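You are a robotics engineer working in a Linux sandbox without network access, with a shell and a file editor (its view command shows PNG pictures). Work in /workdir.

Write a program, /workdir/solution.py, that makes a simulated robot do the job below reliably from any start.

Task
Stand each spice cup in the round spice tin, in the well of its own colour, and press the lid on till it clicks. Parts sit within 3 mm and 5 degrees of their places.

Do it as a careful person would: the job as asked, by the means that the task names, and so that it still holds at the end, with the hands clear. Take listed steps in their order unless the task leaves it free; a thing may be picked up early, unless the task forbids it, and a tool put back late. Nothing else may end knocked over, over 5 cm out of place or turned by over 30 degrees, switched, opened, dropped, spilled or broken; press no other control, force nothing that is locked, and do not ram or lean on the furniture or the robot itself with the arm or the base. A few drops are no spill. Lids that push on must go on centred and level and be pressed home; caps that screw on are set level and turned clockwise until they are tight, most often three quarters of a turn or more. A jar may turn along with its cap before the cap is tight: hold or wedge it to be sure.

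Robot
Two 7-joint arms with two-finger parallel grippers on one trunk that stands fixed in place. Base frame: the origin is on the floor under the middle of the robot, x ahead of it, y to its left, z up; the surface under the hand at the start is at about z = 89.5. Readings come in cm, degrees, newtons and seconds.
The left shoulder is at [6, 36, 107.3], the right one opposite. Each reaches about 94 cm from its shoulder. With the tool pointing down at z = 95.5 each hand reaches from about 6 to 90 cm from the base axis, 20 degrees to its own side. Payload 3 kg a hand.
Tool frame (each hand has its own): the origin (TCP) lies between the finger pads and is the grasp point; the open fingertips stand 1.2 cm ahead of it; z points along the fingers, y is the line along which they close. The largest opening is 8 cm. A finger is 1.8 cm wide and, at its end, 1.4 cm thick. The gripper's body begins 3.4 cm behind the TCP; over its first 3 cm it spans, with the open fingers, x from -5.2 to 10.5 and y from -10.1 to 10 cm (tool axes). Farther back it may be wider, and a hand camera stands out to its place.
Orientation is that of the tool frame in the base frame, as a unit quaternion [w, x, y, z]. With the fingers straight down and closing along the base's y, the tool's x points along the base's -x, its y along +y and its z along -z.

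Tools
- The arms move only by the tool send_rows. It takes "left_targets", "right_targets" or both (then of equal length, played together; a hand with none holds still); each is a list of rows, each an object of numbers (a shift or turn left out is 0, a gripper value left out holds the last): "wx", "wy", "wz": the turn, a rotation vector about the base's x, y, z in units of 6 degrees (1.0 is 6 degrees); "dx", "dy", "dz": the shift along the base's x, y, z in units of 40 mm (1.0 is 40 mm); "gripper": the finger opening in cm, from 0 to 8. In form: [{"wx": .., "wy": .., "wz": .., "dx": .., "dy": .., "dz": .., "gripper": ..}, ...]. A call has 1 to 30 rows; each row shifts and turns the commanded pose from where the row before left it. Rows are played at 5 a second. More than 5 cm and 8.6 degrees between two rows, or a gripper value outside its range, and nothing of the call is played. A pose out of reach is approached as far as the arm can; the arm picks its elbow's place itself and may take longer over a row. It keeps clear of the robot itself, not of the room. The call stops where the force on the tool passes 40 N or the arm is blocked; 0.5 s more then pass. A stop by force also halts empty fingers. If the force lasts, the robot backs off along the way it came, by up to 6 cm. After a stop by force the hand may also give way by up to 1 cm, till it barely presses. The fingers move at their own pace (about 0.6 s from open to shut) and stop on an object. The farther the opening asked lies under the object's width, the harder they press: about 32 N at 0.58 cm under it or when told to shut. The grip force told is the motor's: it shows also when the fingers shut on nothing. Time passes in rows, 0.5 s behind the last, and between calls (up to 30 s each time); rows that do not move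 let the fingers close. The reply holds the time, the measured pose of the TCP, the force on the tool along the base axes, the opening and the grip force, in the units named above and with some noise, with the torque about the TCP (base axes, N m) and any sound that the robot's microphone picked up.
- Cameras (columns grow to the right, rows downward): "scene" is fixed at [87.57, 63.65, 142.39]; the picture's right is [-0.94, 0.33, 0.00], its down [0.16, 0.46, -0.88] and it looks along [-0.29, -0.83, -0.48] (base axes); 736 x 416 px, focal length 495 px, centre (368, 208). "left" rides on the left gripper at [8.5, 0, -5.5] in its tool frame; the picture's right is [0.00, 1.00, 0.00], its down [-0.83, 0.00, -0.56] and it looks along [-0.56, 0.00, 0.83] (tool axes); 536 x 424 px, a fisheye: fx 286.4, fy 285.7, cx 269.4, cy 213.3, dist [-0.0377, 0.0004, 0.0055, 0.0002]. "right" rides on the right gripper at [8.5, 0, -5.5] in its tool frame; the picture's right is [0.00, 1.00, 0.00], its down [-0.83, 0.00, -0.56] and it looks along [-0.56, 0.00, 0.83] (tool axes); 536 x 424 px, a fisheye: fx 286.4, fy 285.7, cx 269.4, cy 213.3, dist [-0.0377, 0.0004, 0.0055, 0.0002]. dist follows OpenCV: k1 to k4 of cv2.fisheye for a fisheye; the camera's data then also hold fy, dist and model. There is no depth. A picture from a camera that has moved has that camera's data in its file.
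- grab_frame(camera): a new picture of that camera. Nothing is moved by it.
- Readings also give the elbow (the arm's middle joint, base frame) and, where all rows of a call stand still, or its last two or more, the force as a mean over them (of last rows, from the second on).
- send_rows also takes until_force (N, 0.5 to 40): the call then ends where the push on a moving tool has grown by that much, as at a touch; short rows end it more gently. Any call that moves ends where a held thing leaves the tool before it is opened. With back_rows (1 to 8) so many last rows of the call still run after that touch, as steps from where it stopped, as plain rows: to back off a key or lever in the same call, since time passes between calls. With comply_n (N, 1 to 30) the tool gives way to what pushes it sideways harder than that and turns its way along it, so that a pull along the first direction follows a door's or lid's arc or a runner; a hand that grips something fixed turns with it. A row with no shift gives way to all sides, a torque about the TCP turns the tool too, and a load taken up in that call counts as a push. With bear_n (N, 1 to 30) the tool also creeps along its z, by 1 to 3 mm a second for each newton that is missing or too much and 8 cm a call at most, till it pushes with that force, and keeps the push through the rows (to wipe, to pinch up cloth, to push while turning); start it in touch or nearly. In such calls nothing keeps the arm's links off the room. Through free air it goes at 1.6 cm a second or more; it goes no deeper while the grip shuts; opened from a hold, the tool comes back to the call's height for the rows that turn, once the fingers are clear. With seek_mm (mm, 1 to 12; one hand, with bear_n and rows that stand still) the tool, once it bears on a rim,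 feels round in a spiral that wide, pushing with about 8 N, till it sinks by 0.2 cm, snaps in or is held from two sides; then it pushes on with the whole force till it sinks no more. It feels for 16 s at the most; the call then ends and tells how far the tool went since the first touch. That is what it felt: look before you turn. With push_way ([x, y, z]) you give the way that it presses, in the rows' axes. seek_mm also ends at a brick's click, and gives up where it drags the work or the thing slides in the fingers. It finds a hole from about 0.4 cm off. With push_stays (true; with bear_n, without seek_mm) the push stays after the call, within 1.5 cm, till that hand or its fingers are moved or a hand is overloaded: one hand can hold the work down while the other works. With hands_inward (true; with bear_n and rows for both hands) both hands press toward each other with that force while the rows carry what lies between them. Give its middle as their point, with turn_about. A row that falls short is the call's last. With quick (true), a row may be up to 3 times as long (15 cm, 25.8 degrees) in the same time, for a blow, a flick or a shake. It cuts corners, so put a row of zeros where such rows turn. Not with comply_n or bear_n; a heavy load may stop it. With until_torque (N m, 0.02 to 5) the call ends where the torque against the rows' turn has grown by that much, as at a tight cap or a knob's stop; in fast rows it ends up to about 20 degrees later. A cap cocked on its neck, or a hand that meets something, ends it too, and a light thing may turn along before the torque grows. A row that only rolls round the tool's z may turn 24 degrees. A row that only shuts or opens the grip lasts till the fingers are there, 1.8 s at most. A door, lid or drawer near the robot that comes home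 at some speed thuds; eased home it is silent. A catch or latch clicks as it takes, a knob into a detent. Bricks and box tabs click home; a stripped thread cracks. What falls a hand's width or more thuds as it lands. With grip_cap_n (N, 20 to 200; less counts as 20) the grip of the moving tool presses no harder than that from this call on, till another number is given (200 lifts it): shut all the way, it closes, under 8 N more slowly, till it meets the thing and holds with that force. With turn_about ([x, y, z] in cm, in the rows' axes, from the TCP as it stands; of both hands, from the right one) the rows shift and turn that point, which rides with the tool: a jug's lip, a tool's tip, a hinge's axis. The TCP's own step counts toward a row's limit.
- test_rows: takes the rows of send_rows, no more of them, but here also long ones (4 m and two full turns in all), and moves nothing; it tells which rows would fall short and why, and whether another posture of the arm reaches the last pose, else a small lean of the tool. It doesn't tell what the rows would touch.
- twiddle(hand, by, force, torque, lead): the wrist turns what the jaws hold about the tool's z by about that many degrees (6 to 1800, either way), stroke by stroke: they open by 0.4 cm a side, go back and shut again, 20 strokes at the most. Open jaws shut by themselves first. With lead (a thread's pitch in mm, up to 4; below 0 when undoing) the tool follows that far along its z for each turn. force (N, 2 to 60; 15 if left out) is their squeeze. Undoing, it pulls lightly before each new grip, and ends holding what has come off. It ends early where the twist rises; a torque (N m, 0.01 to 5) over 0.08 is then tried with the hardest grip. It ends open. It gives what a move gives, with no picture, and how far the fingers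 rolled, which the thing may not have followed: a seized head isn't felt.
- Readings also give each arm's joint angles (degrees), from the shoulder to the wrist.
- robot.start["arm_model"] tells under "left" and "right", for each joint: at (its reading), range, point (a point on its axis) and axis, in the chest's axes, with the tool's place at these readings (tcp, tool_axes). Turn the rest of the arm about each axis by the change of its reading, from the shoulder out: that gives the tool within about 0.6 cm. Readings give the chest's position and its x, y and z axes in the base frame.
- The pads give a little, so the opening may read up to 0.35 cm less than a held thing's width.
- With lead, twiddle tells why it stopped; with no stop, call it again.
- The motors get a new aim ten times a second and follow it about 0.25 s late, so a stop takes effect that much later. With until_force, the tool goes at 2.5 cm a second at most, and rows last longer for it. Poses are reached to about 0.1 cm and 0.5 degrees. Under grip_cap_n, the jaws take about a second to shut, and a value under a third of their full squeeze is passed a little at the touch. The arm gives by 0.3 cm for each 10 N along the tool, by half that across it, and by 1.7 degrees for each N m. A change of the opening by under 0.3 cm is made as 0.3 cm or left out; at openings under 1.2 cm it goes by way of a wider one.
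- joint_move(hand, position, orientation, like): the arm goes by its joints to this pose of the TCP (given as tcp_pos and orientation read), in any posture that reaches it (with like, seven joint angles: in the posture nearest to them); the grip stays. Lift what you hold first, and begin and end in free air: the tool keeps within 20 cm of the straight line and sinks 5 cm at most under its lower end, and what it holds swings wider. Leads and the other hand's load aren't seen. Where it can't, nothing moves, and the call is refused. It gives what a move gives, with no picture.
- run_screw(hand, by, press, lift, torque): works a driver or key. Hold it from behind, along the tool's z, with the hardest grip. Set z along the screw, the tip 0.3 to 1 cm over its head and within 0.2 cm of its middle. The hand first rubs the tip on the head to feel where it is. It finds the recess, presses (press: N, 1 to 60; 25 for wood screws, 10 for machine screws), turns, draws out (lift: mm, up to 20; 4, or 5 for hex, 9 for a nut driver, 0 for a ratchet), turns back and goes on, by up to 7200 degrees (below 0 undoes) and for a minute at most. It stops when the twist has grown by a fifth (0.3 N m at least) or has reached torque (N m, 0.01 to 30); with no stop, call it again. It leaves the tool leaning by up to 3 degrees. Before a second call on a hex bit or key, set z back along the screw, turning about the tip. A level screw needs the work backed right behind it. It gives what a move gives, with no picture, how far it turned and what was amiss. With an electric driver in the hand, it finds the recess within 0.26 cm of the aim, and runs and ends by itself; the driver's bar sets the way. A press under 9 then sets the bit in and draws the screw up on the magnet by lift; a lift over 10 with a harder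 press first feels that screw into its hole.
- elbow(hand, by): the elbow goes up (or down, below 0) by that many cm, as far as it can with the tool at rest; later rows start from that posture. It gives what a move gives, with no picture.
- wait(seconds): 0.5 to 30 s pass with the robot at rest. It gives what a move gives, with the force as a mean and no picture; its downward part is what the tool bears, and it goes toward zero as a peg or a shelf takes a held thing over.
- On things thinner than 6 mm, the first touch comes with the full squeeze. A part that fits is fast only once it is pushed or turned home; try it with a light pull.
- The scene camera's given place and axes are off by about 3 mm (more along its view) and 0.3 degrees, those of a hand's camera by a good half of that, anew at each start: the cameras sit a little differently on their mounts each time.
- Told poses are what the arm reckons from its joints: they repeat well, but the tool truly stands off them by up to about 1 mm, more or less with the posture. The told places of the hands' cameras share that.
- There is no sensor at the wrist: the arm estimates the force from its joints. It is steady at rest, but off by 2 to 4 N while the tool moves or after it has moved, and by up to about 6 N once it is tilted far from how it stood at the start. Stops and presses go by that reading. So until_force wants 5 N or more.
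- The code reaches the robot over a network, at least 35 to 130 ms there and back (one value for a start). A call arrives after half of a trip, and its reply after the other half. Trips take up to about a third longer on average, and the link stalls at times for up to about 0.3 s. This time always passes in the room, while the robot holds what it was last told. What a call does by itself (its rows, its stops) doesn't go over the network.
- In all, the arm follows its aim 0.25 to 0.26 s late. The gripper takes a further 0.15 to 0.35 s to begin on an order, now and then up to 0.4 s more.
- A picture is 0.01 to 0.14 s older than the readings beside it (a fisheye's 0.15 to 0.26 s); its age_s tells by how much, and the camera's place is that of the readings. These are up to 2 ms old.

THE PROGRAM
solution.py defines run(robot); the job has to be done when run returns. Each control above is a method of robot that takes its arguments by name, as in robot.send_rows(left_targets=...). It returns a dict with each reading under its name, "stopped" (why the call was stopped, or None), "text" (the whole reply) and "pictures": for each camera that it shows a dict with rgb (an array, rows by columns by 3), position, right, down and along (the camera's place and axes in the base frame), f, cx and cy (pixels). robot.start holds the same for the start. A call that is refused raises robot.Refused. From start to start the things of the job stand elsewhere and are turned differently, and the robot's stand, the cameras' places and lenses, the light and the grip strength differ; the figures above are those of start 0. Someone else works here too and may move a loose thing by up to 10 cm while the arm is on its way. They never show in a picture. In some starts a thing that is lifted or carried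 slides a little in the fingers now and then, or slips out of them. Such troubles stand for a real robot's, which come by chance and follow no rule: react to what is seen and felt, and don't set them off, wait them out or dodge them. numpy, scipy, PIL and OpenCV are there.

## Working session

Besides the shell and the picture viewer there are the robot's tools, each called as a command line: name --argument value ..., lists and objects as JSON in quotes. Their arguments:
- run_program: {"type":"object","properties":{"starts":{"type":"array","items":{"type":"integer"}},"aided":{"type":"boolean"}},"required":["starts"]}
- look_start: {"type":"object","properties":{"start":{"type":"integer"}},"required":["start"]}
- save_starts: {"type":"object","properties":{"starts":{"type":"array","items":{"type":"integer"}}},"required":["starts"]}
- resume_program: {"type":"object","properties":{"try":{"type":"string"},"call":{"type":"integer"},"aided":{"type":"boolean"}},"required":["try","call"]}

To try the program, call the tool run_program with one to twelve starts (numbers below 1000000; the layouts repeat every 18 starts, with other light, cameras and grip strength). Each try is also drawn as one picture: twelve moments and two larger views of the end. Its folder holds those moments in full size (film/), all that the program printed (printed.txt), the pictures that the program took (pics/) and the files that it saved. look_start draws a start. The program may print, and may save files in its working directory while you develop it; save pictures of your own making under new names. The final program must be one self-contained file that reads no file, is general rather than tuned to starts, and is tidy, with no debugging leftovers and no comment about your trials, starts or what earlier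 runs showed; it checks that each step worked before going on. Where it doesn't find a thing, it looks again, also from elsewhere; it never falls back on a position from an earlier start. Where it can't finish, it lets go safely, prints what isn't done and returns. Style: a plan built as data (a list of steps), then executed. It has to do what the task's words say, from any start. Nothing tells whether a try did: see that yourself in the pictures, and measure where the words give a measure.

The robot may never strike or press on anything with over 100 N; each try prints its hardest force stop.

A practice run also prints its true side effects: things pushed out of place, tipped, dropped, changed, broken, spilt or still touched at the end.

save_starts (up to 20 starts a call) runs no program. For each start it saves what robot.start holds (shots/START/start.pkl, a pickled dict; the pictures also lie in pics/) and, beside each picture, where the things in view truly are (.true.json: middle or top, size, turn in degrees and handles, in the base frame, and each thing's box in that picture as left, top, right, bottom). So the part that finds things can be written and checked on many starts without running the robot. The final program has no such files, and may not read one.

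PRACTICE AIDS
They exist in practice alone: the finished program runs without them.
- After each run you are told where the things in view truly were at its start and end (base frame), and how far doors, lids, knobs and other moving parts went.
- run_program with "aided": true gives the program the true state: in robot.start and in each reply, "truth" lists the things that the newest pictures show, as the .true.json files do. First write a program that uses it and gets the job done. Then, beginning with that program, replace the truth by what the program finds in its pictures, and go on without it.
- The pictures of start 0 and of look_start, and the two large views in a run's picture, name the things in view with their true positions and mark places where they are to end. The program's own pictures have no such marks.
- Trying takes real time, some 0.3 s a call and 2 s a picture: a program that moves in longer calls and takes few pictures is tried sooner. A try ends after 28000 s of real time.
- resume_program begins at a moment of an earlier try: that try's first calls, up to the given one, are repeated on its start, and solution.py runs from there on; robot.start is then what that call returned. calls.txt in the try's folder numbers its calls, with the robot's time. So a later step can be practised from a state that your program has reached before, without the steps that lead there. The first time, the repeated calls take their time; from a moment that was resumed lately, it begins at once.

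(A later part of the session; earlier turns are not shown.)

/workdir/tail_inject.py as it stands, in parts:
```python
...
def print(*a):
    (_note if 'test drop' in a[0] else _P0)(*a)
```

View /workdir/view/show.png

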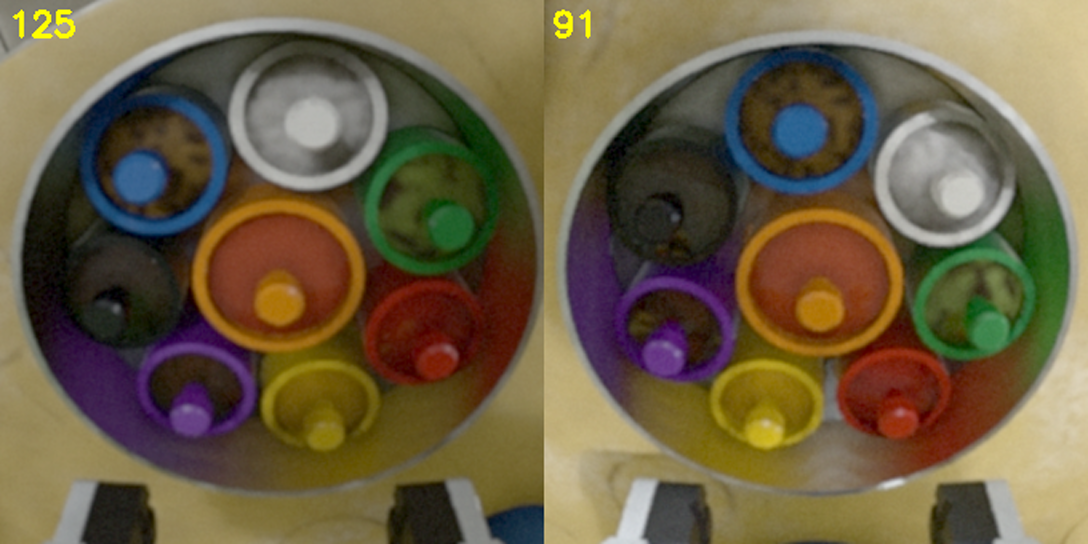

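run_program --starts '[108,109,110,111,112,113,114,115,116,117,118,119]'

```text
start 108: the program ran to its end; ended at 410 s after 189 calls; force stops 0; side effects: none; picture: runs/025_start108/film.png
truly, at the start (base frame, cm): spice tin middle [73.9, -26.9, 92.3], turned 170.0 degrees; turmeric cup middle [71.4, 15.7, 91.9], turned 108.0 degrees; chilli cup middle [76.9, -10.3, 91.9], turned -35.0 degrees; elachi cup middle [66.8, -10.4, 91.9], turned 87.0 degrees; salt cup middle [75.1, -0.5, 91.9], turned 48.0 degrees; jeera cup middle [59.8, -9.6, 91.9], turned -163.0 degrees; pepper cup middle [87.3, 12.8, 91.9], turned -55.0 degrees; cloves cup middle [61.3, -0.1, 91.9], turned -108.0 degrees; masala cup middle [61.0, 10.1, 91.9], turned -82.0 degrees; spice tin lid middle [73.5, -50.5, 91.5], turned 18.0 degrees; dial middle [90.0, -54.0, 94.3], turned to 0.0 degrees (shut 0.0, open 355.0)
truly, at the end (base frame, cm): spice tin middle [73.9, -26.9, 92.3], turned 170.0 degrees; turmeric cup middle [72.9, -32.6, 92.3], turned 139.0 degrees; chilli cup middle [77.7, -31.3, 92.3], turned -125.0 degrees; elachi cup middle [79.7, -26.6, 92.3], turned 77.0 degrees; salt cup middle [77.3, -22.1, 92.3], turned 38.0 degrees; jeera cup middle [72.2, -21.3, 92.3], turned -114.0 degrees; pepper cup middle [68.6, -24.7, 92.3], turned -93.0 degrees; cloves cup middle [68.8, -29.8, 92.3], turned -128.0 degrees; masala cup middle [74.0, -26.9, 92.3], turned -92.0 degrees; spice tin lid middle [73.9, -26.9, 95.9], turned 18.0 degrees
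truly, parts that move: dial turns from 0 (shut) to 355 (open) degrees: 0 at the start, 0 to 0 on the way, 0 at the end; third bench drawer slides from 0 (shut) to 390 (open) mm: 0 at the start, 0 to 0 on the way, 0 at the end; roti press lid turns from 0 (shut) to 100 (open) degrees: 100 at the start, 100 to 100 on the way, 100 at the end; fourth bench drawer slides from 0 (shut) to 390 (open) mm: 0 at the start, 0 to 0 on the way, 0 at the end; filter tap turns from 0 (shut) to 50 (open) degrees: -0 at the start, -0 to -0 on the way, -0 at the end; kitchen scale tare button slides from 0 (shut) to 2 (open) mm: -0 at the start, -0 to -0 on the way, -0 at the end
Done: find the tin, its lid and the cups.
Done: stand the red cup in its well.
Done: stand the green cup in its well.
Done: stand the blue cup in its well.
Done: stand the white cup in its well.
Done: stand the purple cup in its well.
Done: stand the orange cup in its well.
Done: stand the black cup in its well.
Trying to stand the yellow cup in its well: stopped in row 6 (right hand): the held thing left the tool.
Done: stand the yellow cup in its well.
Done: press the lid on till it clicks.
Done: make sure that the lid is home.
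Done: take the hands away.

start 109: the program ran to its end; ended at 532 s after 247 calls; force stops 0; side effects: none; picture: runs/025_start109/film.png
truly, at the start (base frame, cm): spice tin middle [62.0, -22.2, 92.3], turned 0.0 degrees; turmeric cup middle [54.4, -2.9, 91.9], turned -141.0 degrees; chilli cup middle [78.8, -7.1, 91.9], turned -65.0 degrees; elachi cup middle [57.9, 18.8, 91.9], turned -121.0 degrees; salt cup middle [61.2, 8.8, 91.9], turned -102.0 degrees; jeera cup middle [62.4, -6.4, 91.9], turned -107.0 degrees; pepper cup middle [70.8, 0.9, 91.9], turned 68.0 degrees; cloves cup middle [70.3, -8.3, 91.9], turned 39.0 degrees; masala cup middle [73.6, 19.9, 91.9], turned -91.0 degrees; spice tin lid middle [66.3, -45.1, 91.5], turned 102.0 degrees
truly, at the end (base frame, cm): spice tin middle [62.0, -22.3, 92.3], turned 0.0 degrees; turmeric cup middle [62.1, -16.4, 92.3], turned -91.0 degrees; chilli cup middle [57.5, -18.7, 92.3], turned -109.0 degrees; elachi cup middle [56.3, -23.6, 92.3], turned 180.0 degrees; salt cup middle [59.4, -27.6, 92.3], turned -113.0 degrees; jeera cup middle [64.6, -27.6, 92.3], turned -47.0 degrees; pepper cup middle [67.8, -23.6, 92.3], turned -38.0 degrees; cloves cup middle [66.7, -18.6, 92.3], turned 39.0 degrees; masala cup middle [62.0, -22.2, 92.3], turned -99.0 degrees; spice tin lid middle [62.0, -22.3, 95.9], turned 108.0 degrees; dial middle [85.0, -49.0, 94.3], turned to 0.0 degrees (shut 0.0, open 355.0)
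truly, parts that move: dial turns from 0 (shut) to 355 (open) degrees: 0 at the start, 0 to 0 on the way, 0 at the end; roti press lid turns from 0 (shut) to 100 (open) degrees: 100 at the start, 100 to 100 on the way, 100 at the end; third bench drawer slides from 0 (shut) to 390 (open) mm: 0 at the start, 0 to 0 on the way, 0 at the end; fourth bench drawer slides from 0 (shut) to 390 (open) mm: 0 at the start, 0 to 0 on the way, 0 at the end; filter tap turns from 0 (shut) to 50 (open) degrees: -0 at the start, -0 to -0 on the way, -0 at the end
Done: find the tin, its lid and the cups.
Done: stand the blue cup in its well.
Done: stand the purple cup in its well.
Done: stand the yellow cup in its well.
Trying to stand the red cup in its well: stopped in row 5 (right hand): the held thing left the tool.
Done: stand the red cup in its well.
Trying to stand the black cup in its well: stopped in row 7 (right hand): the held thing left the tool.
Trying to stand the black cup in its well: stopped in row 5 (right hand): the held thing left the tool.
Trying to stand the black cup in its well: stopped in row 6 (right hand): the held thing left the tool.
Done: stand the black cup in its well.
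Done: stand the white cup in its well.
Trying to stand the green cup in its well: stopped in row 5 (right hand): the held thing left the tool.
Done: stand the green cup in its well.
Done: stand the orange cup in its well.
Done: press the lid on till it clicks.
Done: make sure that the lid is home.
Done: take the hands away.

start 110: the program ran to its end; ended at 374 s after 180 calls; force stops 0; side effects: none; picture: runs/025_start110/film.png
truly, at the start (base frame, cm): spice tin middle [64.4, -26.1, 92.3], turned -88.0 degrees; turmeric cup middle [55.7, 5.7, 91.9], turned -91.0 degrees; chilli cup middle [78.2, -24.0, 91.9], turned -156.0 degrees; elachi cup middle [67.5, -7.2, 91.9], turned -72.0 degrees; salt cup middle [54.9, 16.1, 91.9], turned 147.0 degrees; jeera cup middle [75.9, -12.2, 91.9], turned -113.0 degrees; pepper cup middle [74.3, 13.3, 91.9], turned -125.0 degrees; cloves cup middle [56.8, -9.8, 91.9], turned 162.0 degrees; masala cup middle [66.3, 2.4, 91.9], turned -21.0 degrees; spice tin lid middle [65.8, -49.8, 91.5], turned 42.0 degrees
truly, at the end (base frame, cm): spice tin middle [64.4, -26.1, 92.3], turned -88.0 degrees; turmeric cup middle [70.3, -26.0, 92.3], turned -121.0 degrees; chilli cup middle [67.9, -21.5, 92.3], turned -143.0 degrees; elachi cup middle [62.9, -20.5, 92.3], turned -9.0 degrees; salt cup middle [59.0, -23.8, 92.3], turned 67.0 degrees; jeera cup middle [59.3, -28.8, 92.3], turned -103.0 degrees; pepper cup middle [63.3, -31.9, 92.3], turned -105.0 degrees; cloves cup middle [68.2, -30.6, 92.3], turned 62.0 degrees; masala cup middle [64.5, -26.1, 92.3], turned -22.0 degrees; spice tin lid middle [64.4, -26.1, 95.9], turned 41.0 degrees
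truly, parts that move: roti press lid turns from 0 (shut) to 100 (open) degrees: 100 at the start, 100 to 100 on the way, 100 at the end; third bench drawer slides from 0 (shut) to 390 (open) mm: 0 at the start, 0 to 0 on the way, 0 at the end; dial turns from 0 (shut) to 355 (open) degrees: 0 at the start, 0 to 0 on the way, 0 at the end; fourth bench drawer slides from 0 (shut) to 390 (open) mm: 0 at the start, 0 to 0 on the way, 0 at the end; filter tap turns from 0 (shut) to 50 (open) degrees: -0 at the start, -0 to -0 on the way, -0 at the end
Done: find the tin, its lid and the cups.
Done: stand the red cup in its well.
Done: stand the blue cup in its well.
Trying to stand the purple cup in its well: stopped in row 4 (right hand): the held thing left the tool.
Done: stand the purple cup in its well.
Trying to stand the green cup in its well: stopped in row 4 (right hand): the held thing left the tool.
Done: stand the green cup in its well.
Done: stand the orange cup in its well.
Done: stand the yellow cup in its well.
Done: stand the black cup in its well.
Done: stand the white cup in its well.
Done: press the lid on till it clicks.
Done: make sure that the lid is home.
Done: take the hands away.

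start 111: the program ran to its end; ended at 384 s after 174 calls; force stops 0; side effects: none; picture: runs/025_start111/film.png
truly, at the start (base frame, cm): spice tin middle [66.0, -15.5, 92.3], turned -90.0 degrees; turmeric cup middle [56.5, 21.6, 91.9], turned -162.0 degrees; chilli cup middle [64.1, 6.5, 91.9], turned 168.0 degrees; elachi cup middle [56.8, 8.6, 91.9], turned -104.0 degrees; salt cup middle [53.5, -13.1, 91.9], turned -85.0 degrees; jeera cup middle [70.9, 22.9, 91.9], turned -50.0 degrees; pepper cup middle [54.1, -0.6, 91.9], turned -5.0 degrees; cloves cup middle [66.2, -2.5, 91.9], turned 84.0 degrees; masala cup middle [75.7, 4.8, 91.9], turned -90.0 degrees; spice tin lid middle [69.5, -37.1, 91.5], turned 2.0 degrees; cup of amasi starter middle [85.0, 8.0, 92.8], turned -90.0 degrees; third bench drawer middle [72.9, 21.2, 76.2], slid to 0.0 (shut 0.0, open 39.0); dial middle [85.0, -44.0, 94.3], turned to 0.0 degrees (shut 0.0, open 355.0); water jug middle [90.0, -9.3, 97.0], turned 90.0 degrees; kitchen timer middle [85.0, -44.0, 91.2], turned -90.0 degrees
truly, at the end (base frame, cm): spice tin middle [66.0, -15.6, 92.3], turned -90.0 degrees; turmeric cup middle [71.8, -15.6, 92.3], turned 158.0 degrees; chilli cup middle [69.6, -11.0, 92.3], turned 165.0 degrees; elachi cup middle [64.7, -9.9, 92.3], turned -74.0 degrees; salt cup middle [60.7, -13.0, 92.3], turned -65.0 degrees; jeera cup middle [60.8, -18.1, 92.3], turned -20.0 degrees; pepper cup middle [64.7, -21.2, 92.3], turned -4.0 degrees; cloves cup middle [69.7, -20.1, 92.3], turned 164.0 degrees; masala cup middle [66.0, -15.6, 92.3], turned -91.0 degrees; spice tin lid middle [66.0, -15.6, 95.9], turned 2.0 degrees; dial middle [85.0, -44.0, 94.3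], turned to 0.0 degrees (shut 0.0, open 355.0)
truly, parts that move: third bench drawer slides from 0 (shut) to 390 (open) mm: 0 at the start, 0 to 0 on the way, 0 at the end; dial turns from 0 (shut) to 355 (open) degrees: 0 at the start, 0 to 0 on the way, 0 at the end; roti press lid turns from 0 (shut) to 100 (open) degrees: 100 at the start, 100 to 100 on the way, 100 at the end; fourth bench drawer slides from 0 (shut) to 390 (open) mm: 0 at the start, 0 to 0 on the way, 0 at the end; filter tap turns from 0 (shut) to 50 (open) degrees: -0 at the start, -0 to -0 on the way, -0 at the end; kitchen scale tare button slides from 0 (shut) to 2 (open) mm: -0 at the start, -0 to -0 on the way, -0 at the end
Done: find the tin, its lid and the cups.
Done: stand the white cup in its well.
Done: stand the purple cup in its well.
Done: stand the black cup in its well.
Trying to stand the red cup in its well: the fingers don't hold the red cup.
Done: stand the red cup in its well.
Done: stand the orange cup in its well.
Done: stand the green cup in its well.
Done: stand the yellow cup in its well.
Done: stand the blue cup in its well.
Done: press the lid on till it clicks.
Done: make sure that the lid is home.
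Done: take the hands away.

start 112: the program ran to its end; ended at 386 s after 177 calls; force stops 0; side effects: none; picture: runs/025_start112/film.png
truly, at the start (base frame, cm): spice tin middle [62.5, -21.0, 92.3], turned -86.0 degrees; turmeric cup middle [54.6, 9.1, 91.9], turned -140.0 degrees; chilli cup middle [79.0, -19.7, 91.9], turned -178.0 degrees; elachi cup middle [66.9, 3.3, 91.9], turned -82.0 degrees; salt cup middle [73.2, -5.5, 91.9], turned 58.0 degrees; jeera cup middle [56.6, -3.3, 91.9], turned -111.0 degrees; pepper cup middle [68.8, 16.1, 91.9], turned -142.0 degrees; cloves cup middle [64.4, -5.6, 91.9], turned -104.0 degrees; masala cup middle [60.1, 17.8, 91.9], turned 66.0 degrees; spice tin lid middle [66.7, -45.3, 91.5], turned -32.0 degrees; cup of amasi starter middle [85.0, 3.0, 92.8], turned -90.0 degrees; third bench drawer middle [72.9, 16.2, 76.2], slid to 0.0 (shut 0.0, open 39.0)
truly, at the end (base frame, cm): spice tin middle [62.5, -21.0, 92.3], turned -86.0 degrees; turmeric cup middle [68.4, -20.7, 92.3], turned -156.0 degrees; chilli cup middle [65.9, -16.2, 92.3], turned -169.0 degrees; elachi cup middle [60.8, -15.3, 92.3], turned -49.0 degrees; salt cup middle [57.1, -18.9, 92.3], turned -4.0 degrees; jeera cup middle [57.4, -23.8, 92.3], turned -121.0 degrees; pepper cup middle [61.5, -26.8, 92.3], turned -122.0 degrees; cloves cup middle [66.5, -25.3, 92.3], turned 169.0 degrees; masala cup middle [62.5, -21.0, 92.3], turned 66.0 degrees; spice tin lid middle [62.5, -21.0, 95.9], turned -33.0 degrees; dial middle [85.0, -49.0, 94.3], turned to 0.0 degrees (shut 0.0, open 355.0)
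truly, parts that move: third bench drawer slides from 0 (shut) to 390 (open) mm: 0 at the start, 0 to 0 on the way, 0 at the end; dial turns from 0 (shut) to 355 (open) degrees: 0 at the start, 0 to 0 on the way, 0 at the end; roti press lid turns from 0 (shut) to 100 (open) degrees: 100 at the start, 100 to 100 on the way, 100 at the end; fourth bench drawer slides from 0 (shut) to 390 (open) mm: 0 at the start, 0 to 0 on the way, 0 at the end; filter tap turns from 0 (shut) to 50 (open) degrees: -0 at the start, -0 to -0 on the way, -0 at the end
Done: find the tin, its lid and the cups.
Done: stand the purple cup in its well.
Done: stand the red cup in its well.
Done: stand the white cup in its well.
Done: stand the blue cup in its well.
Done: stand the green cup in its well.
Trying to stand the yellow cup in its well: stopped in row 8 (right hand): the held thing left the tool.
Done: stand the yellow cup in its well.
Done: stand the black cup in its well.
Done: stand the orange cup in its well.
Done: press the lid on till it clicks.
Done: make sure that the lid is home.
Done: take the hands away.

start 113: the program ran to its end; ended at 422 s after 188 calls; force stops 0; side effects: none; picture: runs/025_start113/film.png
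truly, at the start (base frame, cm): spice tin middle [67.6, -10.0, 92.3], turned -93.0 degrees; turmeric cup middle [63.5, 19.1, 91.9], turned -90.0 degrees; chilli cup middle [59.5, 10.4, 91.9], turned 42.0 degrees; elachi cup middle [73.5, 16.9, 91.9], turned -7.0 degrees; salt cup middle [78.9, 29.8, 91.9], turned 86.0 degrees; jeera cup middle [61.5, 3.3, 91.9], turned -91.0 degrees; pepper cup middle [69.3, 30.4, 91.9], turned 117.0 degrees; cloves cup middle [82.5, -1.6, 91.9], turned 70.0 degrees; masala cup middle [80.5, 8.8, 91.9], turned 159.0 degrees; spice tin lid middle [69.0, -32.7, 91.5], turned -174.0 degrees
truly, at the end (base frame, cm): spice tin middle [67.6, -10.0, 92.3], turned -93.0 degrees; turmeric cup middle [73.5, -10.3, 92.3], turned -129.0 degrees; chilli cup middle [71.4, -5.6, 92.3], turned 42.0 degrees; elachi cup middle [66.6, -4.3, 92.3], turned -37.0 degrees; salt cup middle [62.5, -7.3, 92.3], turned 86.0 degrees; jeera cup middle [62.3, -12.3, 92.3], turned -131.0 degrees; pepper cup middle [66.1, -15.7, 92.3], turned 57.0 degrees; cloves cup middle [71.1, -14.7, 92.3], turned 131.0 degrees; masala cup middle [67.6, -10.0, 92.3], turned 159.0 degrees; spice tin lid middle [67.6, -10.0, 95.9], turned -173.0 degrees
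truly, parts that move: third bench drawer slides from 0 (shut) to 390 (open) mm: 0 at the start, 0 to 0 on the way, 0 at the end; roti press lid turns from 0 (shut) to 100 (open) degrees: 100 at the start, 100 to 100 on the way, 100 at the end; dial turns from 0 (shut) to 355 (open) degrees: 0 at the start, 0 to 0 on the way, 0 at the end; filter tap turns from 0 (shut) to 50 (open) degrees: -0 at the start, -0 to -0 on the way, -0 at the end; fourth bench drawer slides from 0 (shut) to 390 (open) mm: 0 at the start, 0 to 0 on the way, 0 at the end; kitchen scale tare button slides from 0 (shut) to 2 (open) mm: -0 at the start, -0 to -0 on the way, -0 at the end
Done: find the tin, its lid and the cups.
Done: stand the blue cup in its well.
Trying to stand the purple cup in its well: the fingers don't hold the purple cup.
Done: stand the purple cup in its well.
Done: stand the red cup in its well.
Done: stand the orange cup in its well.
Done: stand the green cup in its well.
Done: stand the yellow cup in its well.
Done: stand the black cup in its well.
Done: stand the white cup in its well.
Done: press the lid on till it clicks.
Done: make sure that the lid is home.
Done: take the hands away.

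start 114: the program ran to its end; ended at 445 s after 201 calls; force stops 0; side effects: none; picture: runs/025_start114/film.png
truly, at the start (base frame, cm): spice tin middle [65.2, -5.7, 92.3], turned -81.0 degrees; turmeric cup middle [67.3, 25.5, 91.9], turned 99.0 degrees; chilli cup middle [76.0, 25.8, 91.9], turned 89.0 degrees; elachi cup middle [57.2, 16.7, 91.9], turned -74.0 degrees; salt cup middle [76.3, 9.1, 91.9], turned 33.0 degrees; jeera cup middle [55.8, 9.9, 91.9], turned -92.0 degrees; pepper cup middle [74.6, 17.4, 91.9], turned -83.0 degrees; cloves cup middle [66.9, 13.4, 91.9], turned -110.0 degrees; masala cup middle [57.7, 25.3, 91.9], turned -5.0 degrees; spice tin lid middle [65.0, -31.3, 91.5], turned -112.0 degrees; water jug middle [90.0, 0.7, 97.0], turned 90.0 degrees; fourth bench drawer middle [72.9, -16.3, 76.2], slid to 0.0 (shut 0.0, open 39.0)
truly, at the end (base frame, cm): spice tin middle [65.3, -5.7, 92.3], turned -81.0 degrees; turmeric cup middle [71.1, -4.8, 92.3], turned 109.0 degrees; chilli cup middle [68.1, -0.6, 92.3], turned 60.0 degrees; elachi cup middle [63.1, -0.3, 92.3], turned -45.0 degrees; salt cup middle [59.6, -4.1, 92.3], turned 83.0 degrees; jeera cup middle [60.5, -9.0, 92.3], turned -122.0 degrees; pepper cup middle [64.9, -11.5, 92.3], turned -114.0 degrees; cloves cup middle [69.5, -9.6, 92.3], turned -110.0 degrees; masala cup middle [65.3, -5.7, 92.3], turned -5.0 degrees; spice tin lid middle [65.3, -5.7, 95.9], turned -113.0 degrees; teaspoon middle [77.5, -62.3, 89.8], turned 90.0 degrees
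truly, parts that move: fourth bench drawer slides from 0 (shut) to 390 (open) mm: 0 at the start, 0 to 0 on the way, 0 at the end; third bench drawer slides from 0 (shut) to 390 (open) mm: 0 at the start, 0 to 0 on the way, 0 at the end; roti press lid turns from 0 (shut) to 100 (open) degrees: 100 at the start, 100 to 100 on the way, 100 at the end; dial turns from 0 (shut) to 355 (open) degrees: 0 at the start, 0 to 0 on the way, 0 at the end; filter tap turns from 0 (shut) to 50 (open) degrees: -0 at the start, -0 to -0 on the way, -0 at the end; kitchen scale tare button slides from 0 (shut) to 2 (open) mm: -0 at the start, -0 to -0 on the way, -0 at the end
Done: find the tin, its lid and the cups.
Done: stand the blue cup in its well.
Done: stand the white cup in its well.
Done: stand the purple cup in its well.
Done: stand the green cup in its well.
Done: stand the black cup in its well.
Done: stand the yellow cup in its well.
Done: stand the orange cup in its well.
Trying to stand the red cup in its well: stopped in row 10 (left hand): the held thing left the tool.
Done: stand the red cup in its well.
Done: press the lid on till it clicks.
Done: make sure that the lid is home.
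Done: take the hands away.

start 115: the program ran to its end; ended at 388 s after 179 calls; force stops 0; side effects: none; picture: runs/025_start115/film.png
truly, at the start (base frame, cm): spice tin middle [64.6, -14.3, 92.3], turned -100.0 degrees; turmeric cup middle [56.1, 12.8, 91.9], turned -108.0 degrees; chilli cup middle [79.8, -5.8, 91.9], turned -177.0 degrees; elachi cup middle [60.7, 0.2, 91.9], turned 168.0 degrees; salt cup middle [56.8, 24.3, 91.9], turned -160.0 degrees; jeera cup middle [63.1, 8.0, 91.9], turned 175.0 degrees; pepper cup middle [68.9, 22.1, 91.9], turned -128.0 degrees; cloves cup middle [74.5, 2.3, 91.9], turned -175.0 degrees; masala cup middle [73.9, 12.8, 91.9], turned -92.0 degrees; spice tin lid middle [63.1, -36.9, 91.5], turned -170.0 degrees; cup of amasi starter middle [85.0, 8.0, 92.8], turned -90.0 degrees; water jug middle [90.0, -9.3, 97.0], turned 90.0 degrees; dial middle [85.0, -44.0, 94.3], turned to 0.0 degrees (shut 0.0, open 355.0); enamel mug middle [85.0, 55.9, 93.8], turned 90.0 degrees; third bench drawer middle [72.9, 21.2, 76.2], slid to 0.0 (shut 0.0, open 39.0); filter tap middle [101.1, -30.0, 108.7], turned to -0.0 degrees (shut 0.0, open 50.0)
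truly, at the end (base frame, cm): spice tin middle [64.7, -14.3, 92.3], turned -100.0 degrees; turmeric cup middle [70.5, -15.3, 92.3], turned -138.0 degrees; chilli cup middle [69.1, -10.4, 92.3], turned -138.0 degrees; elachi cup middle [64.4, -8.5, 92.3], turned -152.0 degrees; salt cup middle [59.9, -10.9, 92.3], turned -158.0 degrees; jeera cup middle [59.0, -15.9, 92.3], turned 126.0 degrees; pepper cup middle [62.4, -19.7, 92.3], turned 169.0 degrees; cloves cup middle [67.5, -19.4, 92.3], turned 105.0 degrees; masala cup middle [64.8, -14.3, 92.3], turned -92.0 degrees; spice tin lid middle [64.7, -14.3, 95.9], turned -170.0 degrees; dial middle [85.0, -44.0, 94.3], turned to 0.0 degrees (shut 0.0, open 355.0)
truly, parts that move: dial turns from 0 (shut) to 355 (open) degrees: 0 at the start, 0 to 0 on the way, 0 at the end; third bench drawer slides from 0 (shut) to 390 (open) mm: 0 at the start, 0 to 0 on the way, 0 at the end; filter tap turns from 0 (shut) to 50 (open) degrees: -0 at the start, -0 to -0 on the way, -0 at the end; roti press lid turns from 0 (shut) to 100 (open) degrees: 100 at the start, 100 to 100 on the way, 100 at the end; fourth bench drawer slides from 0 (shut) to 390 (open) mm: 0 at the start, 0 to 0 on the way, 0 at the end; kitchen scale tare button slides from 0 (shut) to 2 (open) mm: -0 at the start, -0 to -0 on the way, -0 at the end
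Done: find the tin, its lid and the cups.
Done: stand the green cup in its well.
Done: stand the red cup in its well.
Done: stand the purple cup in its well.
Done: stand the blue cup in its well.
Done: stand the yellow cup in its well.
Done: stand the orange cup in its well.
Trying to stand the black cup in its well: stopped in row 8 (left hand): the held thing left the tool.
Done: stand the black cup in its well.
Done: stand the white cup in its well.
Done: press the lid on till it clicks.
Done: make sure that the lid is home.
Done: take the hands away.

start 116: the program ran to its end; ended at 435 s after 205 calls; force stops 0; side effects: none; picture: runs/025_start116/film.png
truly, at the start (base frame, cm): spice tin middle [62.5, -11.1, 92.3], turned -89.0 degrees; turmeric cup middle [62.1, 29.0, 91.9], turned -67.0 degrees; chilli cup middle [79.9, -3.4, 91.9], turned 23.0 degrees; elachi cup middle [58.4, 11.4, 91.9], turned -111.0 degrees; salt cup middle [77.6, 29.7, 91.9], turned -87.0 degrees; jeera cup middle [56.9, 3.9, 91.9], turned -90.0 degrees; pepper cup middle [81.8, -16.9, 91.9], turned -2.0 degrees; cloves cup middle [72.2, 5.0, 91.9], turned -89.0 degrees; masala cup middle [70.2, 16.6, 91.9], turned -6.0 degrees; spice tin lid middle [64.3, -35.3, 91.5], turned -29.0 degrees; dial middle [85.0, -39.0, 94.3], turned to 0.0 degrees (shut 0.0, open 355.0); cup of amasi starter middle [85.0, 13.0, 92.8], turned -90.0 degrees; kitchen timer middle [85.0, -39.0, 91.2], turned -90.0 degrees
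truly, at the end (base frame, cm): spice tin middle [62.6, -11.1, 92.3], turned -89.0 degrees; turmeric cup middle [68.5, -10.9, 92.3], turned -62.0 degrees; chilli cup middle [66.1, -6.4, 92.3], turned -37.0 degrees; elachi cup middle [61.2, -5.3, 92.3], turned -100.0 degrees; salt cup middle [57.3, -8.6, 92.3], turned -65.0 degrees; jeera cup middle [57.4, -13.6, 92.3], turned -119.0 degrees; pepper cup middle [61.4, -16.7, 92.3], turned 38.0 degrees; cloves cup middle [66.4, -15.5, 92.3], turned -99.0 degrees; masala cup middle [62.6, -11.1, 92.3], turned -6.0 degrees; spice tin lid middle [62.6, -11.1, 95.9], turned -29.0 degrees
truly, parts that move: dial turns from 0 (shut) to 355 (open) degrees: 0 at the start, 0 to 0 on the way, 0 at the end; roti press lid turns from 0 (shut) to 100 (open) degrees: 100 at the start, 100 to 100 on the way, 100 at the end; third bench drawer slides from 0 (shut) to 390 (open) mm: 0 at the start, 0 to 0 on the way, 0 at the end; filter tap turns from 0 (shut) to 50 (open) degrees: -0 at the start, -0 to -0 on the way, -0 at the end; fourth bench drawer slides from 0 (shut) to 390 (open) mm: 0 at the start, 0 to 0 on the way, 0 at the end; kitchen scale tare button slides from 0 (shut) to 2 (open) mm: -0 at the start, -0 to -0 on the way, -0 at the end
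Done: find the tin, its lid and the cups.
Done: stand the blue cup in its well.
Done: stand the purple cup in its well.
Done: stand the red cup in its well.
Done: stand the black cup in its well.
Done: stand the green cup in its well.
Done: stand the orange cup in its well.
Trying to stand the yellow cup in its well: stopped in row 9 (left hand): the held thing left the tool.
Done: stand the yellow cup in its well.
Trying to stand the white cup in its well: stopped in row 5 (left hand): the held thing left the tool.
Done: stand the white cup in its well.
Done: press the lid on till it clicks.
Done: make sure that the lid is home.
Done: take the hands away.

start 117: the program ran to its end; ended at 433 s after 187 calls; force stops 0; side effects: none; picture: runs/025_start117/film.png
truly, at the start (base frame, cm): spice tin middle [76.0, -10.5, 92.3], turned -90.0 degrees; turmeric cup middle [62.0, -2.8, 91.9], turned -20.0 degrees; chilli cup middle [78.5, 16.1, 91.9], turned 142.0 degrees; elachi cup middle [75.5, 24.5, 91.9], turned -179.0 degrees; salt cup middle [67.3, 25.9, 91.9], turned -144.0 degrees; jeera cup middle [66.7, 5.8, 91.9], turned -53.0 degrees; pepper cup middle [86.7, 4.9, 91.9], turned -167.0 degrees; cloves cup middle [76.4, 7.7, 91.9], turned -106.0 degrees; masala cup middle [86.2, 30.4, 91.9], turned -48.0 degrees; spice tin lid middle [73.8, -31.6, 91.5], turned 79.0 degrees; water jug middle [100.0, -4.3, 97.0], turned 90.0 degrees; dial middle [95.0, -39.0, 94.3], turned to 0.0 degrees (shut 0.0, open 355.0); fourth bench drawer middle [82.9, -21.3, 76.2], slid to 0.0 (shut 0.0, open 39.0); kitchen timer middle [95.0, -39.0, 91.2], turned -90.0 degrees
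truly, at the end (base frame, cm): spice tin middle [76.0, -10.5, 92.3], turned -90.0 degrees; turmeric cup middle [81.8, -10.5, 92.3], turned -59.0 degrees; chilli cup middle [79.7, -5.9, 92.3], turned 152.0 degrees; elachi cup middle [74.7, -4.8, 92.3], turned 131.0 degrees; salt cup middle [70.8, -7.9, 92.3], turned -146.0 degrees; jeera cup middle [70.7, -13.0, 92.3], turned -72.0 degrees; pepper cup middle [74.7, -16.2, 92.3], turned -167.0 degrees; cloves cup middle [79.6, -15.0, 92.3], turned 154.0 degrees; masala cup middle [76.0, -10.5, 92.3], turned -48.0 degrees; spice tin lid middle [76.0, -10.5, 95.9], turned 79.0 degrees
truly, parts that move: dial turns from 0 (shut) to 355 (open) degrees: 0 at the start, 0 to 0 on the way, 0 at the end; fourth bench drawer slides from 0 (shut) to 390 (open) mm: 0 at the start, 0 to 0 on the way, 0 at the end; third bench drawer slides from 0 (shut) to 390 (open) mm: 0 at the start, 0 to 0 on the way, 0 at the end; filter tap turns from 0 (shut) to 50 (open) degrees: -0 at the start, -0 to -0 on the way, -0 at the end; kitchen scale tare button slides from 0 (shut) to 2 (open) mm: -0 at the start, -0 to -0 on the way, -0 at the end; roti press lid turns from 0 (shut) to 100 (open) degrees: 100 at the start, 100 to 100 on the way, 100 at the end
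Done: find the tin, its lid and the cups.
Done: stand the yellow cup in its well.
Done: stand the purple cup in its well.
Done: stand the blue cup in its well.
Done: stand the black cup in its well.
Done: stand the red cup in its well.
Done: stand the green cup in its well.
Done: stand the white cup in its well.
Done: stand the orange cup in its well.
Done: press the lid on till it clicks.
Done: make sure that the lid is home.
Done: take the hands away.

start 118: the program ran to its end; ended at 367 s after 171 calls; force stops 0; side effects: none; picture: runs/025_start118/film.png
truly, at the start (base frame, cm): spice tin middle [67.2, -24.3, 92.3], turned -90.0 degrees; turmeric cup middle [58.8, 3.3, 91.9], turned -32.0 degrees; chilli cup middle [80.6, -21.8, 91.9], turned -163.0 degrees; elachi cup middle [62.4, -3.8, 91.9], turned -90.0 degrees; salt cup middle [62.2, 12.8, 91.9], turned -124.0 degrees; jeera cup middle [65.0, -10.3, 91.9], turned -89.0 degrees; pepper cup middle [74.0, -11.0, 91.9], turned -75.0 degrees; cloves cup middle [79.5, 12.9, 91.9], turned -27.0 degrees; masala cup middle [73.1, 3.7, 91.9], turned -88.0 degrees; spice tin lid middle [70.3, -49.8, 91.5], turned 55.0 degrees
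truly, at the end (base frame, cm): spice tin middle [67.4, -24.3, 92.3], turned -90.0 degrees; turmeric cup middle [73.3, -24.3, 92.3], turned -65.0 degrees; chilli cup middle [71.1, -19.7, 92.3], turned -143.0 degrees; elachi cup middle [66.2, -18.6, 92.3], turned -70.0 degrees; salt cup middle [62.2, -21.8, 92.3], turned 172.0 degrees; jeera cup middle [62.2, -26.9, 92.3], turned -98.0 degrees; pepper cup middle [66.1, -30.0, 92.3], turned -65.0 degrees; cloves cup middle [71.1, -28.9, 92.3], turned -97.0 degrees; masala cup middle [67.5, -24.3, 92.3], turned -88.0 degrees; spice tin lid middle [67.4, -24.3, 95.9], turned 54.0 degrees
truly, parts that move: third bench drawer slides from 0 (shut) to 390 (open) mm: 0 at the start, 0 to 0 on the way, 0 at the end; roti press lid turns from 0 (shut) to 100 (open) degrees: 100 at the start, 100 to 100 on the way, 100 at the end; dial turns from 0 (shut) to 355 (open) degrees: 0 at the start, 0 to 0 on the way, 0 at the end; fourth bench drawer slides from 0 (shut) to 390 (open) mm: 0 at the start, 0 to 0 on the way, 0 at the end; filter tap turns from 0 (shut) to 50 (open) degrees: -0 at the start, -0 to -0 on the way, -0 at the end; kitchen scale tare button slides from 0 (shut) to 2 (open) mm: -0 at the start, -0 to -0 on the way, -0 at the end
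Done: find the tin, its lid and the cups.
Done: stand the red cup in its well.
Done: stand the blue cup in its well.
Done: stand the black cup in its well.
Done: stand the green cup in its well.
Done: stand the orange cup in its well.
Done: stand the yellow cup in its well.
Done: stand the white cup in its well.
Done: stand the purple cup in its well.
Done: press the lid on till it clicks.
Done: make sure that the lid is home.
Done: take the hands away.

start 119: the program ran to its end; ended at 411 s after 187 calls; force stops 0; side effects: none; picture: runs/025_start119/film.png
truly, at the start (base frame, cm): spice tin middle [73.4, -10.9, 92.3], turned -100.0 degrees; turmeric cup middle [67.9, 19.8, 91.9], turned 5.0 degrees; chilli cup middle [92.5, -17.6, 91.9], turned -161.0 degrees; elachi cup middle [64.3, 11.3, 91.9], turned -159.0 degrees; salt cup middle [71.5, 29.7, 91.9], turned 91.0 degrees; jeera cup middle [67.8, 3.7, 91.9], turned -87.0 degrees; pepper cup middle [74.2, 10.5, 91.9], turned -88.0 degrees; cloves cup middle [82.5, 7.9, 91.9], turned -131.0 degrees; masala cup middle [77.4, 17.9, 91.9], turned -86.0 degrees; spice tin lid middle [77.0, -33.9, 91.5], turned 0.0 degrees
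truly, at the end (base frame, cm): spice tin middle [73.4, -10.9, 92.3], turned -100.0 degrees; turmeric cup middle [79.2, -11.9, 92.3], turned -55.0 degrees; chilli cup middle [77.8, -7.0, 92.3], turned 148.0 degrees; elachi cup middle [73.2, -5.0, 92.3], turned -149.0 degrees; salt cup middle [68.7, -7.4, 92.3], turned 71.0 degrees; jeera cup middle [67.8, -12.4, 92.3], turned -117.0 degrees; pepper cup middle [71.1, -16.2, 92.3], turned -68.0 degrees; cloves cup middle [76.2, -16.0, 92.3], turned -61.0 degrees; masala cup middle [73.5, -10.8, 92.3], turned -86.0 degrees; spice tin lid middle [73.4, -10.9, 95.9], turned 0.0 degrees
truly, parts that move: third bench drawer slides from 0 (shut) to 390 (open) mm: 0 at the start, 0 to 0 on the way, 0 at the end; dial turns from 0 (shut) to 355 (open) degrees: 0 at the start, 0 to 0 on the way, 0 at the end; filter tap turns from 0 (shut) to 50 (open) degrees: -0 at the start, -0 to -0 on the way, -0 at the end; fourth bench drawer slides from 0 (shut) to 390 (open) mm: 0 at the start, 0 to 0 on the way, 0 at the end; kitchen scale tare button slides from 0 (shut) to 2 (open) mm: -0 at the start, -0 to -0 on the way, -0 at the end
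Done: find the tin, its lid and the cups.
Done: stand the blue cup in its well.
Done: stand the red cup in its well.
Done: stand the purple cup in its well.
Done: stand the black cup in its well.
Done: stand the green cup in its well.
Done: stand the orange cup in its well.
Done: stand the yellow cup in its well.
Done: stand the white cup in its well.
Done: press the lid on till it clicks.
Done: make sure that the lid is home.
Done: take the hands away.
```

```bash
cd /workdir; ls runs/025_start109 runs/025_start109/film; cat > measure.py <<'E'
import numpy as np
# tin x y yaw; turmeric chilli elachi salt jeera pepper cloves masala lid
D={108:"73.9 -26.9 170 72.9 -32.6 77.7 -31.3 79.7 -26.6 77.3 -22.1 72.2 -21.3 68.6 -24.7 68.8 -29.8 74.0 -26.9 73.9 -26.9",
109:"62.0 -22.3 0 62.1 -16.4 57.5 -18.7 56.3 -23.6 59.4 -27.6 64.6 -27.6 67.8 -23.6 66.7 -18.6 62.0 -22.2 62.0 -22.3",
110:"64.4 -26.1 -88 70.3 -26.0 67.9 -21.5 62.9 -20.5 59.0 -23.8 59.3 -28.8 63.3 -31.9 68.2 -30.6 64.5 -26.1 64.4 -26.1",
111:"66.0 -15.6 -90 71.8 -15.6 69.6 -11.0 64.7 -9.9 60.7 -13.0 60.8 -18.1 64.7 -21.2 69.7 -20.1 66.0 -15.6 66.0 -15.6",
112:"62.5 -21.0 -86 68.4 -20.7 65.9 -16.2 60.8 -15.3 57.1 -18.9 57.4 -23.8 61.5 -26.8 66.5 -25.3 62.5 -21.0 62.5 -21.0",
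113:"67.6 -10.0 -93 73.5 -10.3 71.4 -5.6 66.6 -4.3 62.5 -7.3 62.3 -12.3 66.1 -15.7 71.1 -14.7 67.6 -10.0 67.6 -10.0",
114:"65.3 -5.7 -81 71.1 -4.8 68.1 -0.6 63.1 -0.3 59.6 -4.1 60.5 -9.0 64.9 -11.5 69.5 -9.6 65.3 -5.7 65.3 -5.7",
115:"64.7 -14.3 -100 70.5 -15.3 69.1 -10.4 64.4 -8.5 59.9 -10.9 59.0 -15.9 62.4 -19.7 67.5 -19.4 64.8 -14.3 64.7 -14.3",
116:"62.6 -11.1 -89 68.5 -10.9 66.1 -6.4 61.2 -5.3 57.3 -8.6 57.4 -13.6 61.4 -16.7 66.4 -15.5 62.6 -11.1 62.6 -11.1",
117:"76.0 -10.5 -90 81.8 -10.5 79.7 -5.9 74.7 -4.8 70.8 -7.9 70.7 -13.0 74.7 -16.2 79.6 -15.0 76.0 -10.5 76.0 -10.5",
118:"67.4 -24.3 -90 73.3 -24.3 71.1 -19.7 66.2 -18.6 62.2 -21.8 62.2 -26.9 66.1 -30.0 71.1 -28.9 67.5 -24.3 67.4 -24.3",
119:"73.4 -10.9 -100 79.2 -11.9 77.8 -7.0 73.2 -5.0 68.7 -7.4 67.8 -12.4 71.1 -16.2 76.2 -16.0 73.5 -10.8 73.4 -10.9"}
for k,s in D.items():
    v=np.array(s.split(),float); c=v[:2]; a=np.radians(v[2]+90+np.arange(7)*360/7)
    W=np.vstack([c+5.85*np.c_[np.cos(a),np.sin(a)],c,c])
    print(k,np.round(10*np.linalg.norm(v[3:].reshape(-1,2)-W,axis=1),1))
E
python measure.py
```

```text
runs/025_start109:
calls.txt
film
film.png
pics
printed.txt
solution.py

runs/025_start109/film:
00_0s.png
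01_35s.png
02_62s.png
03_84s.png
04_108s.png
05_142s.png
06_173s.png
07_225s.png
08_286s.png
09_356s.png
10_443s.png
11_532s.png
108 [0.6 0.7 0.4 0.5 1.2 1.2 1.1 1.  0. ]
109 [1.1 0.9 0.  0.7 0.7 1.  1.4 1.  0. ]
110 [1.2 1.  0.5 0.7 0.8 0.5 0.6 1.  0. ]
111 [0.5 0.5 0.  0.7 0.8 1.  0.9 0.  0. ]
112 [1.3 0.8 1.  0.7 1.  1.  0.4 0.  0. ]
113 [0.6 0.9 0.6 1.1 1.  1.2 1.1 0.  0. ]
114 [0.3 0.9 0.4 1.3 0.3 0.4 1.3 0.  0. ]
115 [0.4 0.3 0.4 0.5 0.7 0.3 0.4 1.  0. ]
116 [1.1 0.9 1.2 0.6 1.3 1.3 1.3 0.  0. ]
117 [0.5 0.6 0.  0.9 0.5 0.  0.9 0.  0. ]
118 [0.5 0.6 1.  0.8 0.9 0.  0.6 1.  0. ]
119 [0.4 0.3 1.1 1.  0.9 0.9 0.4 1.4 0. ]
```

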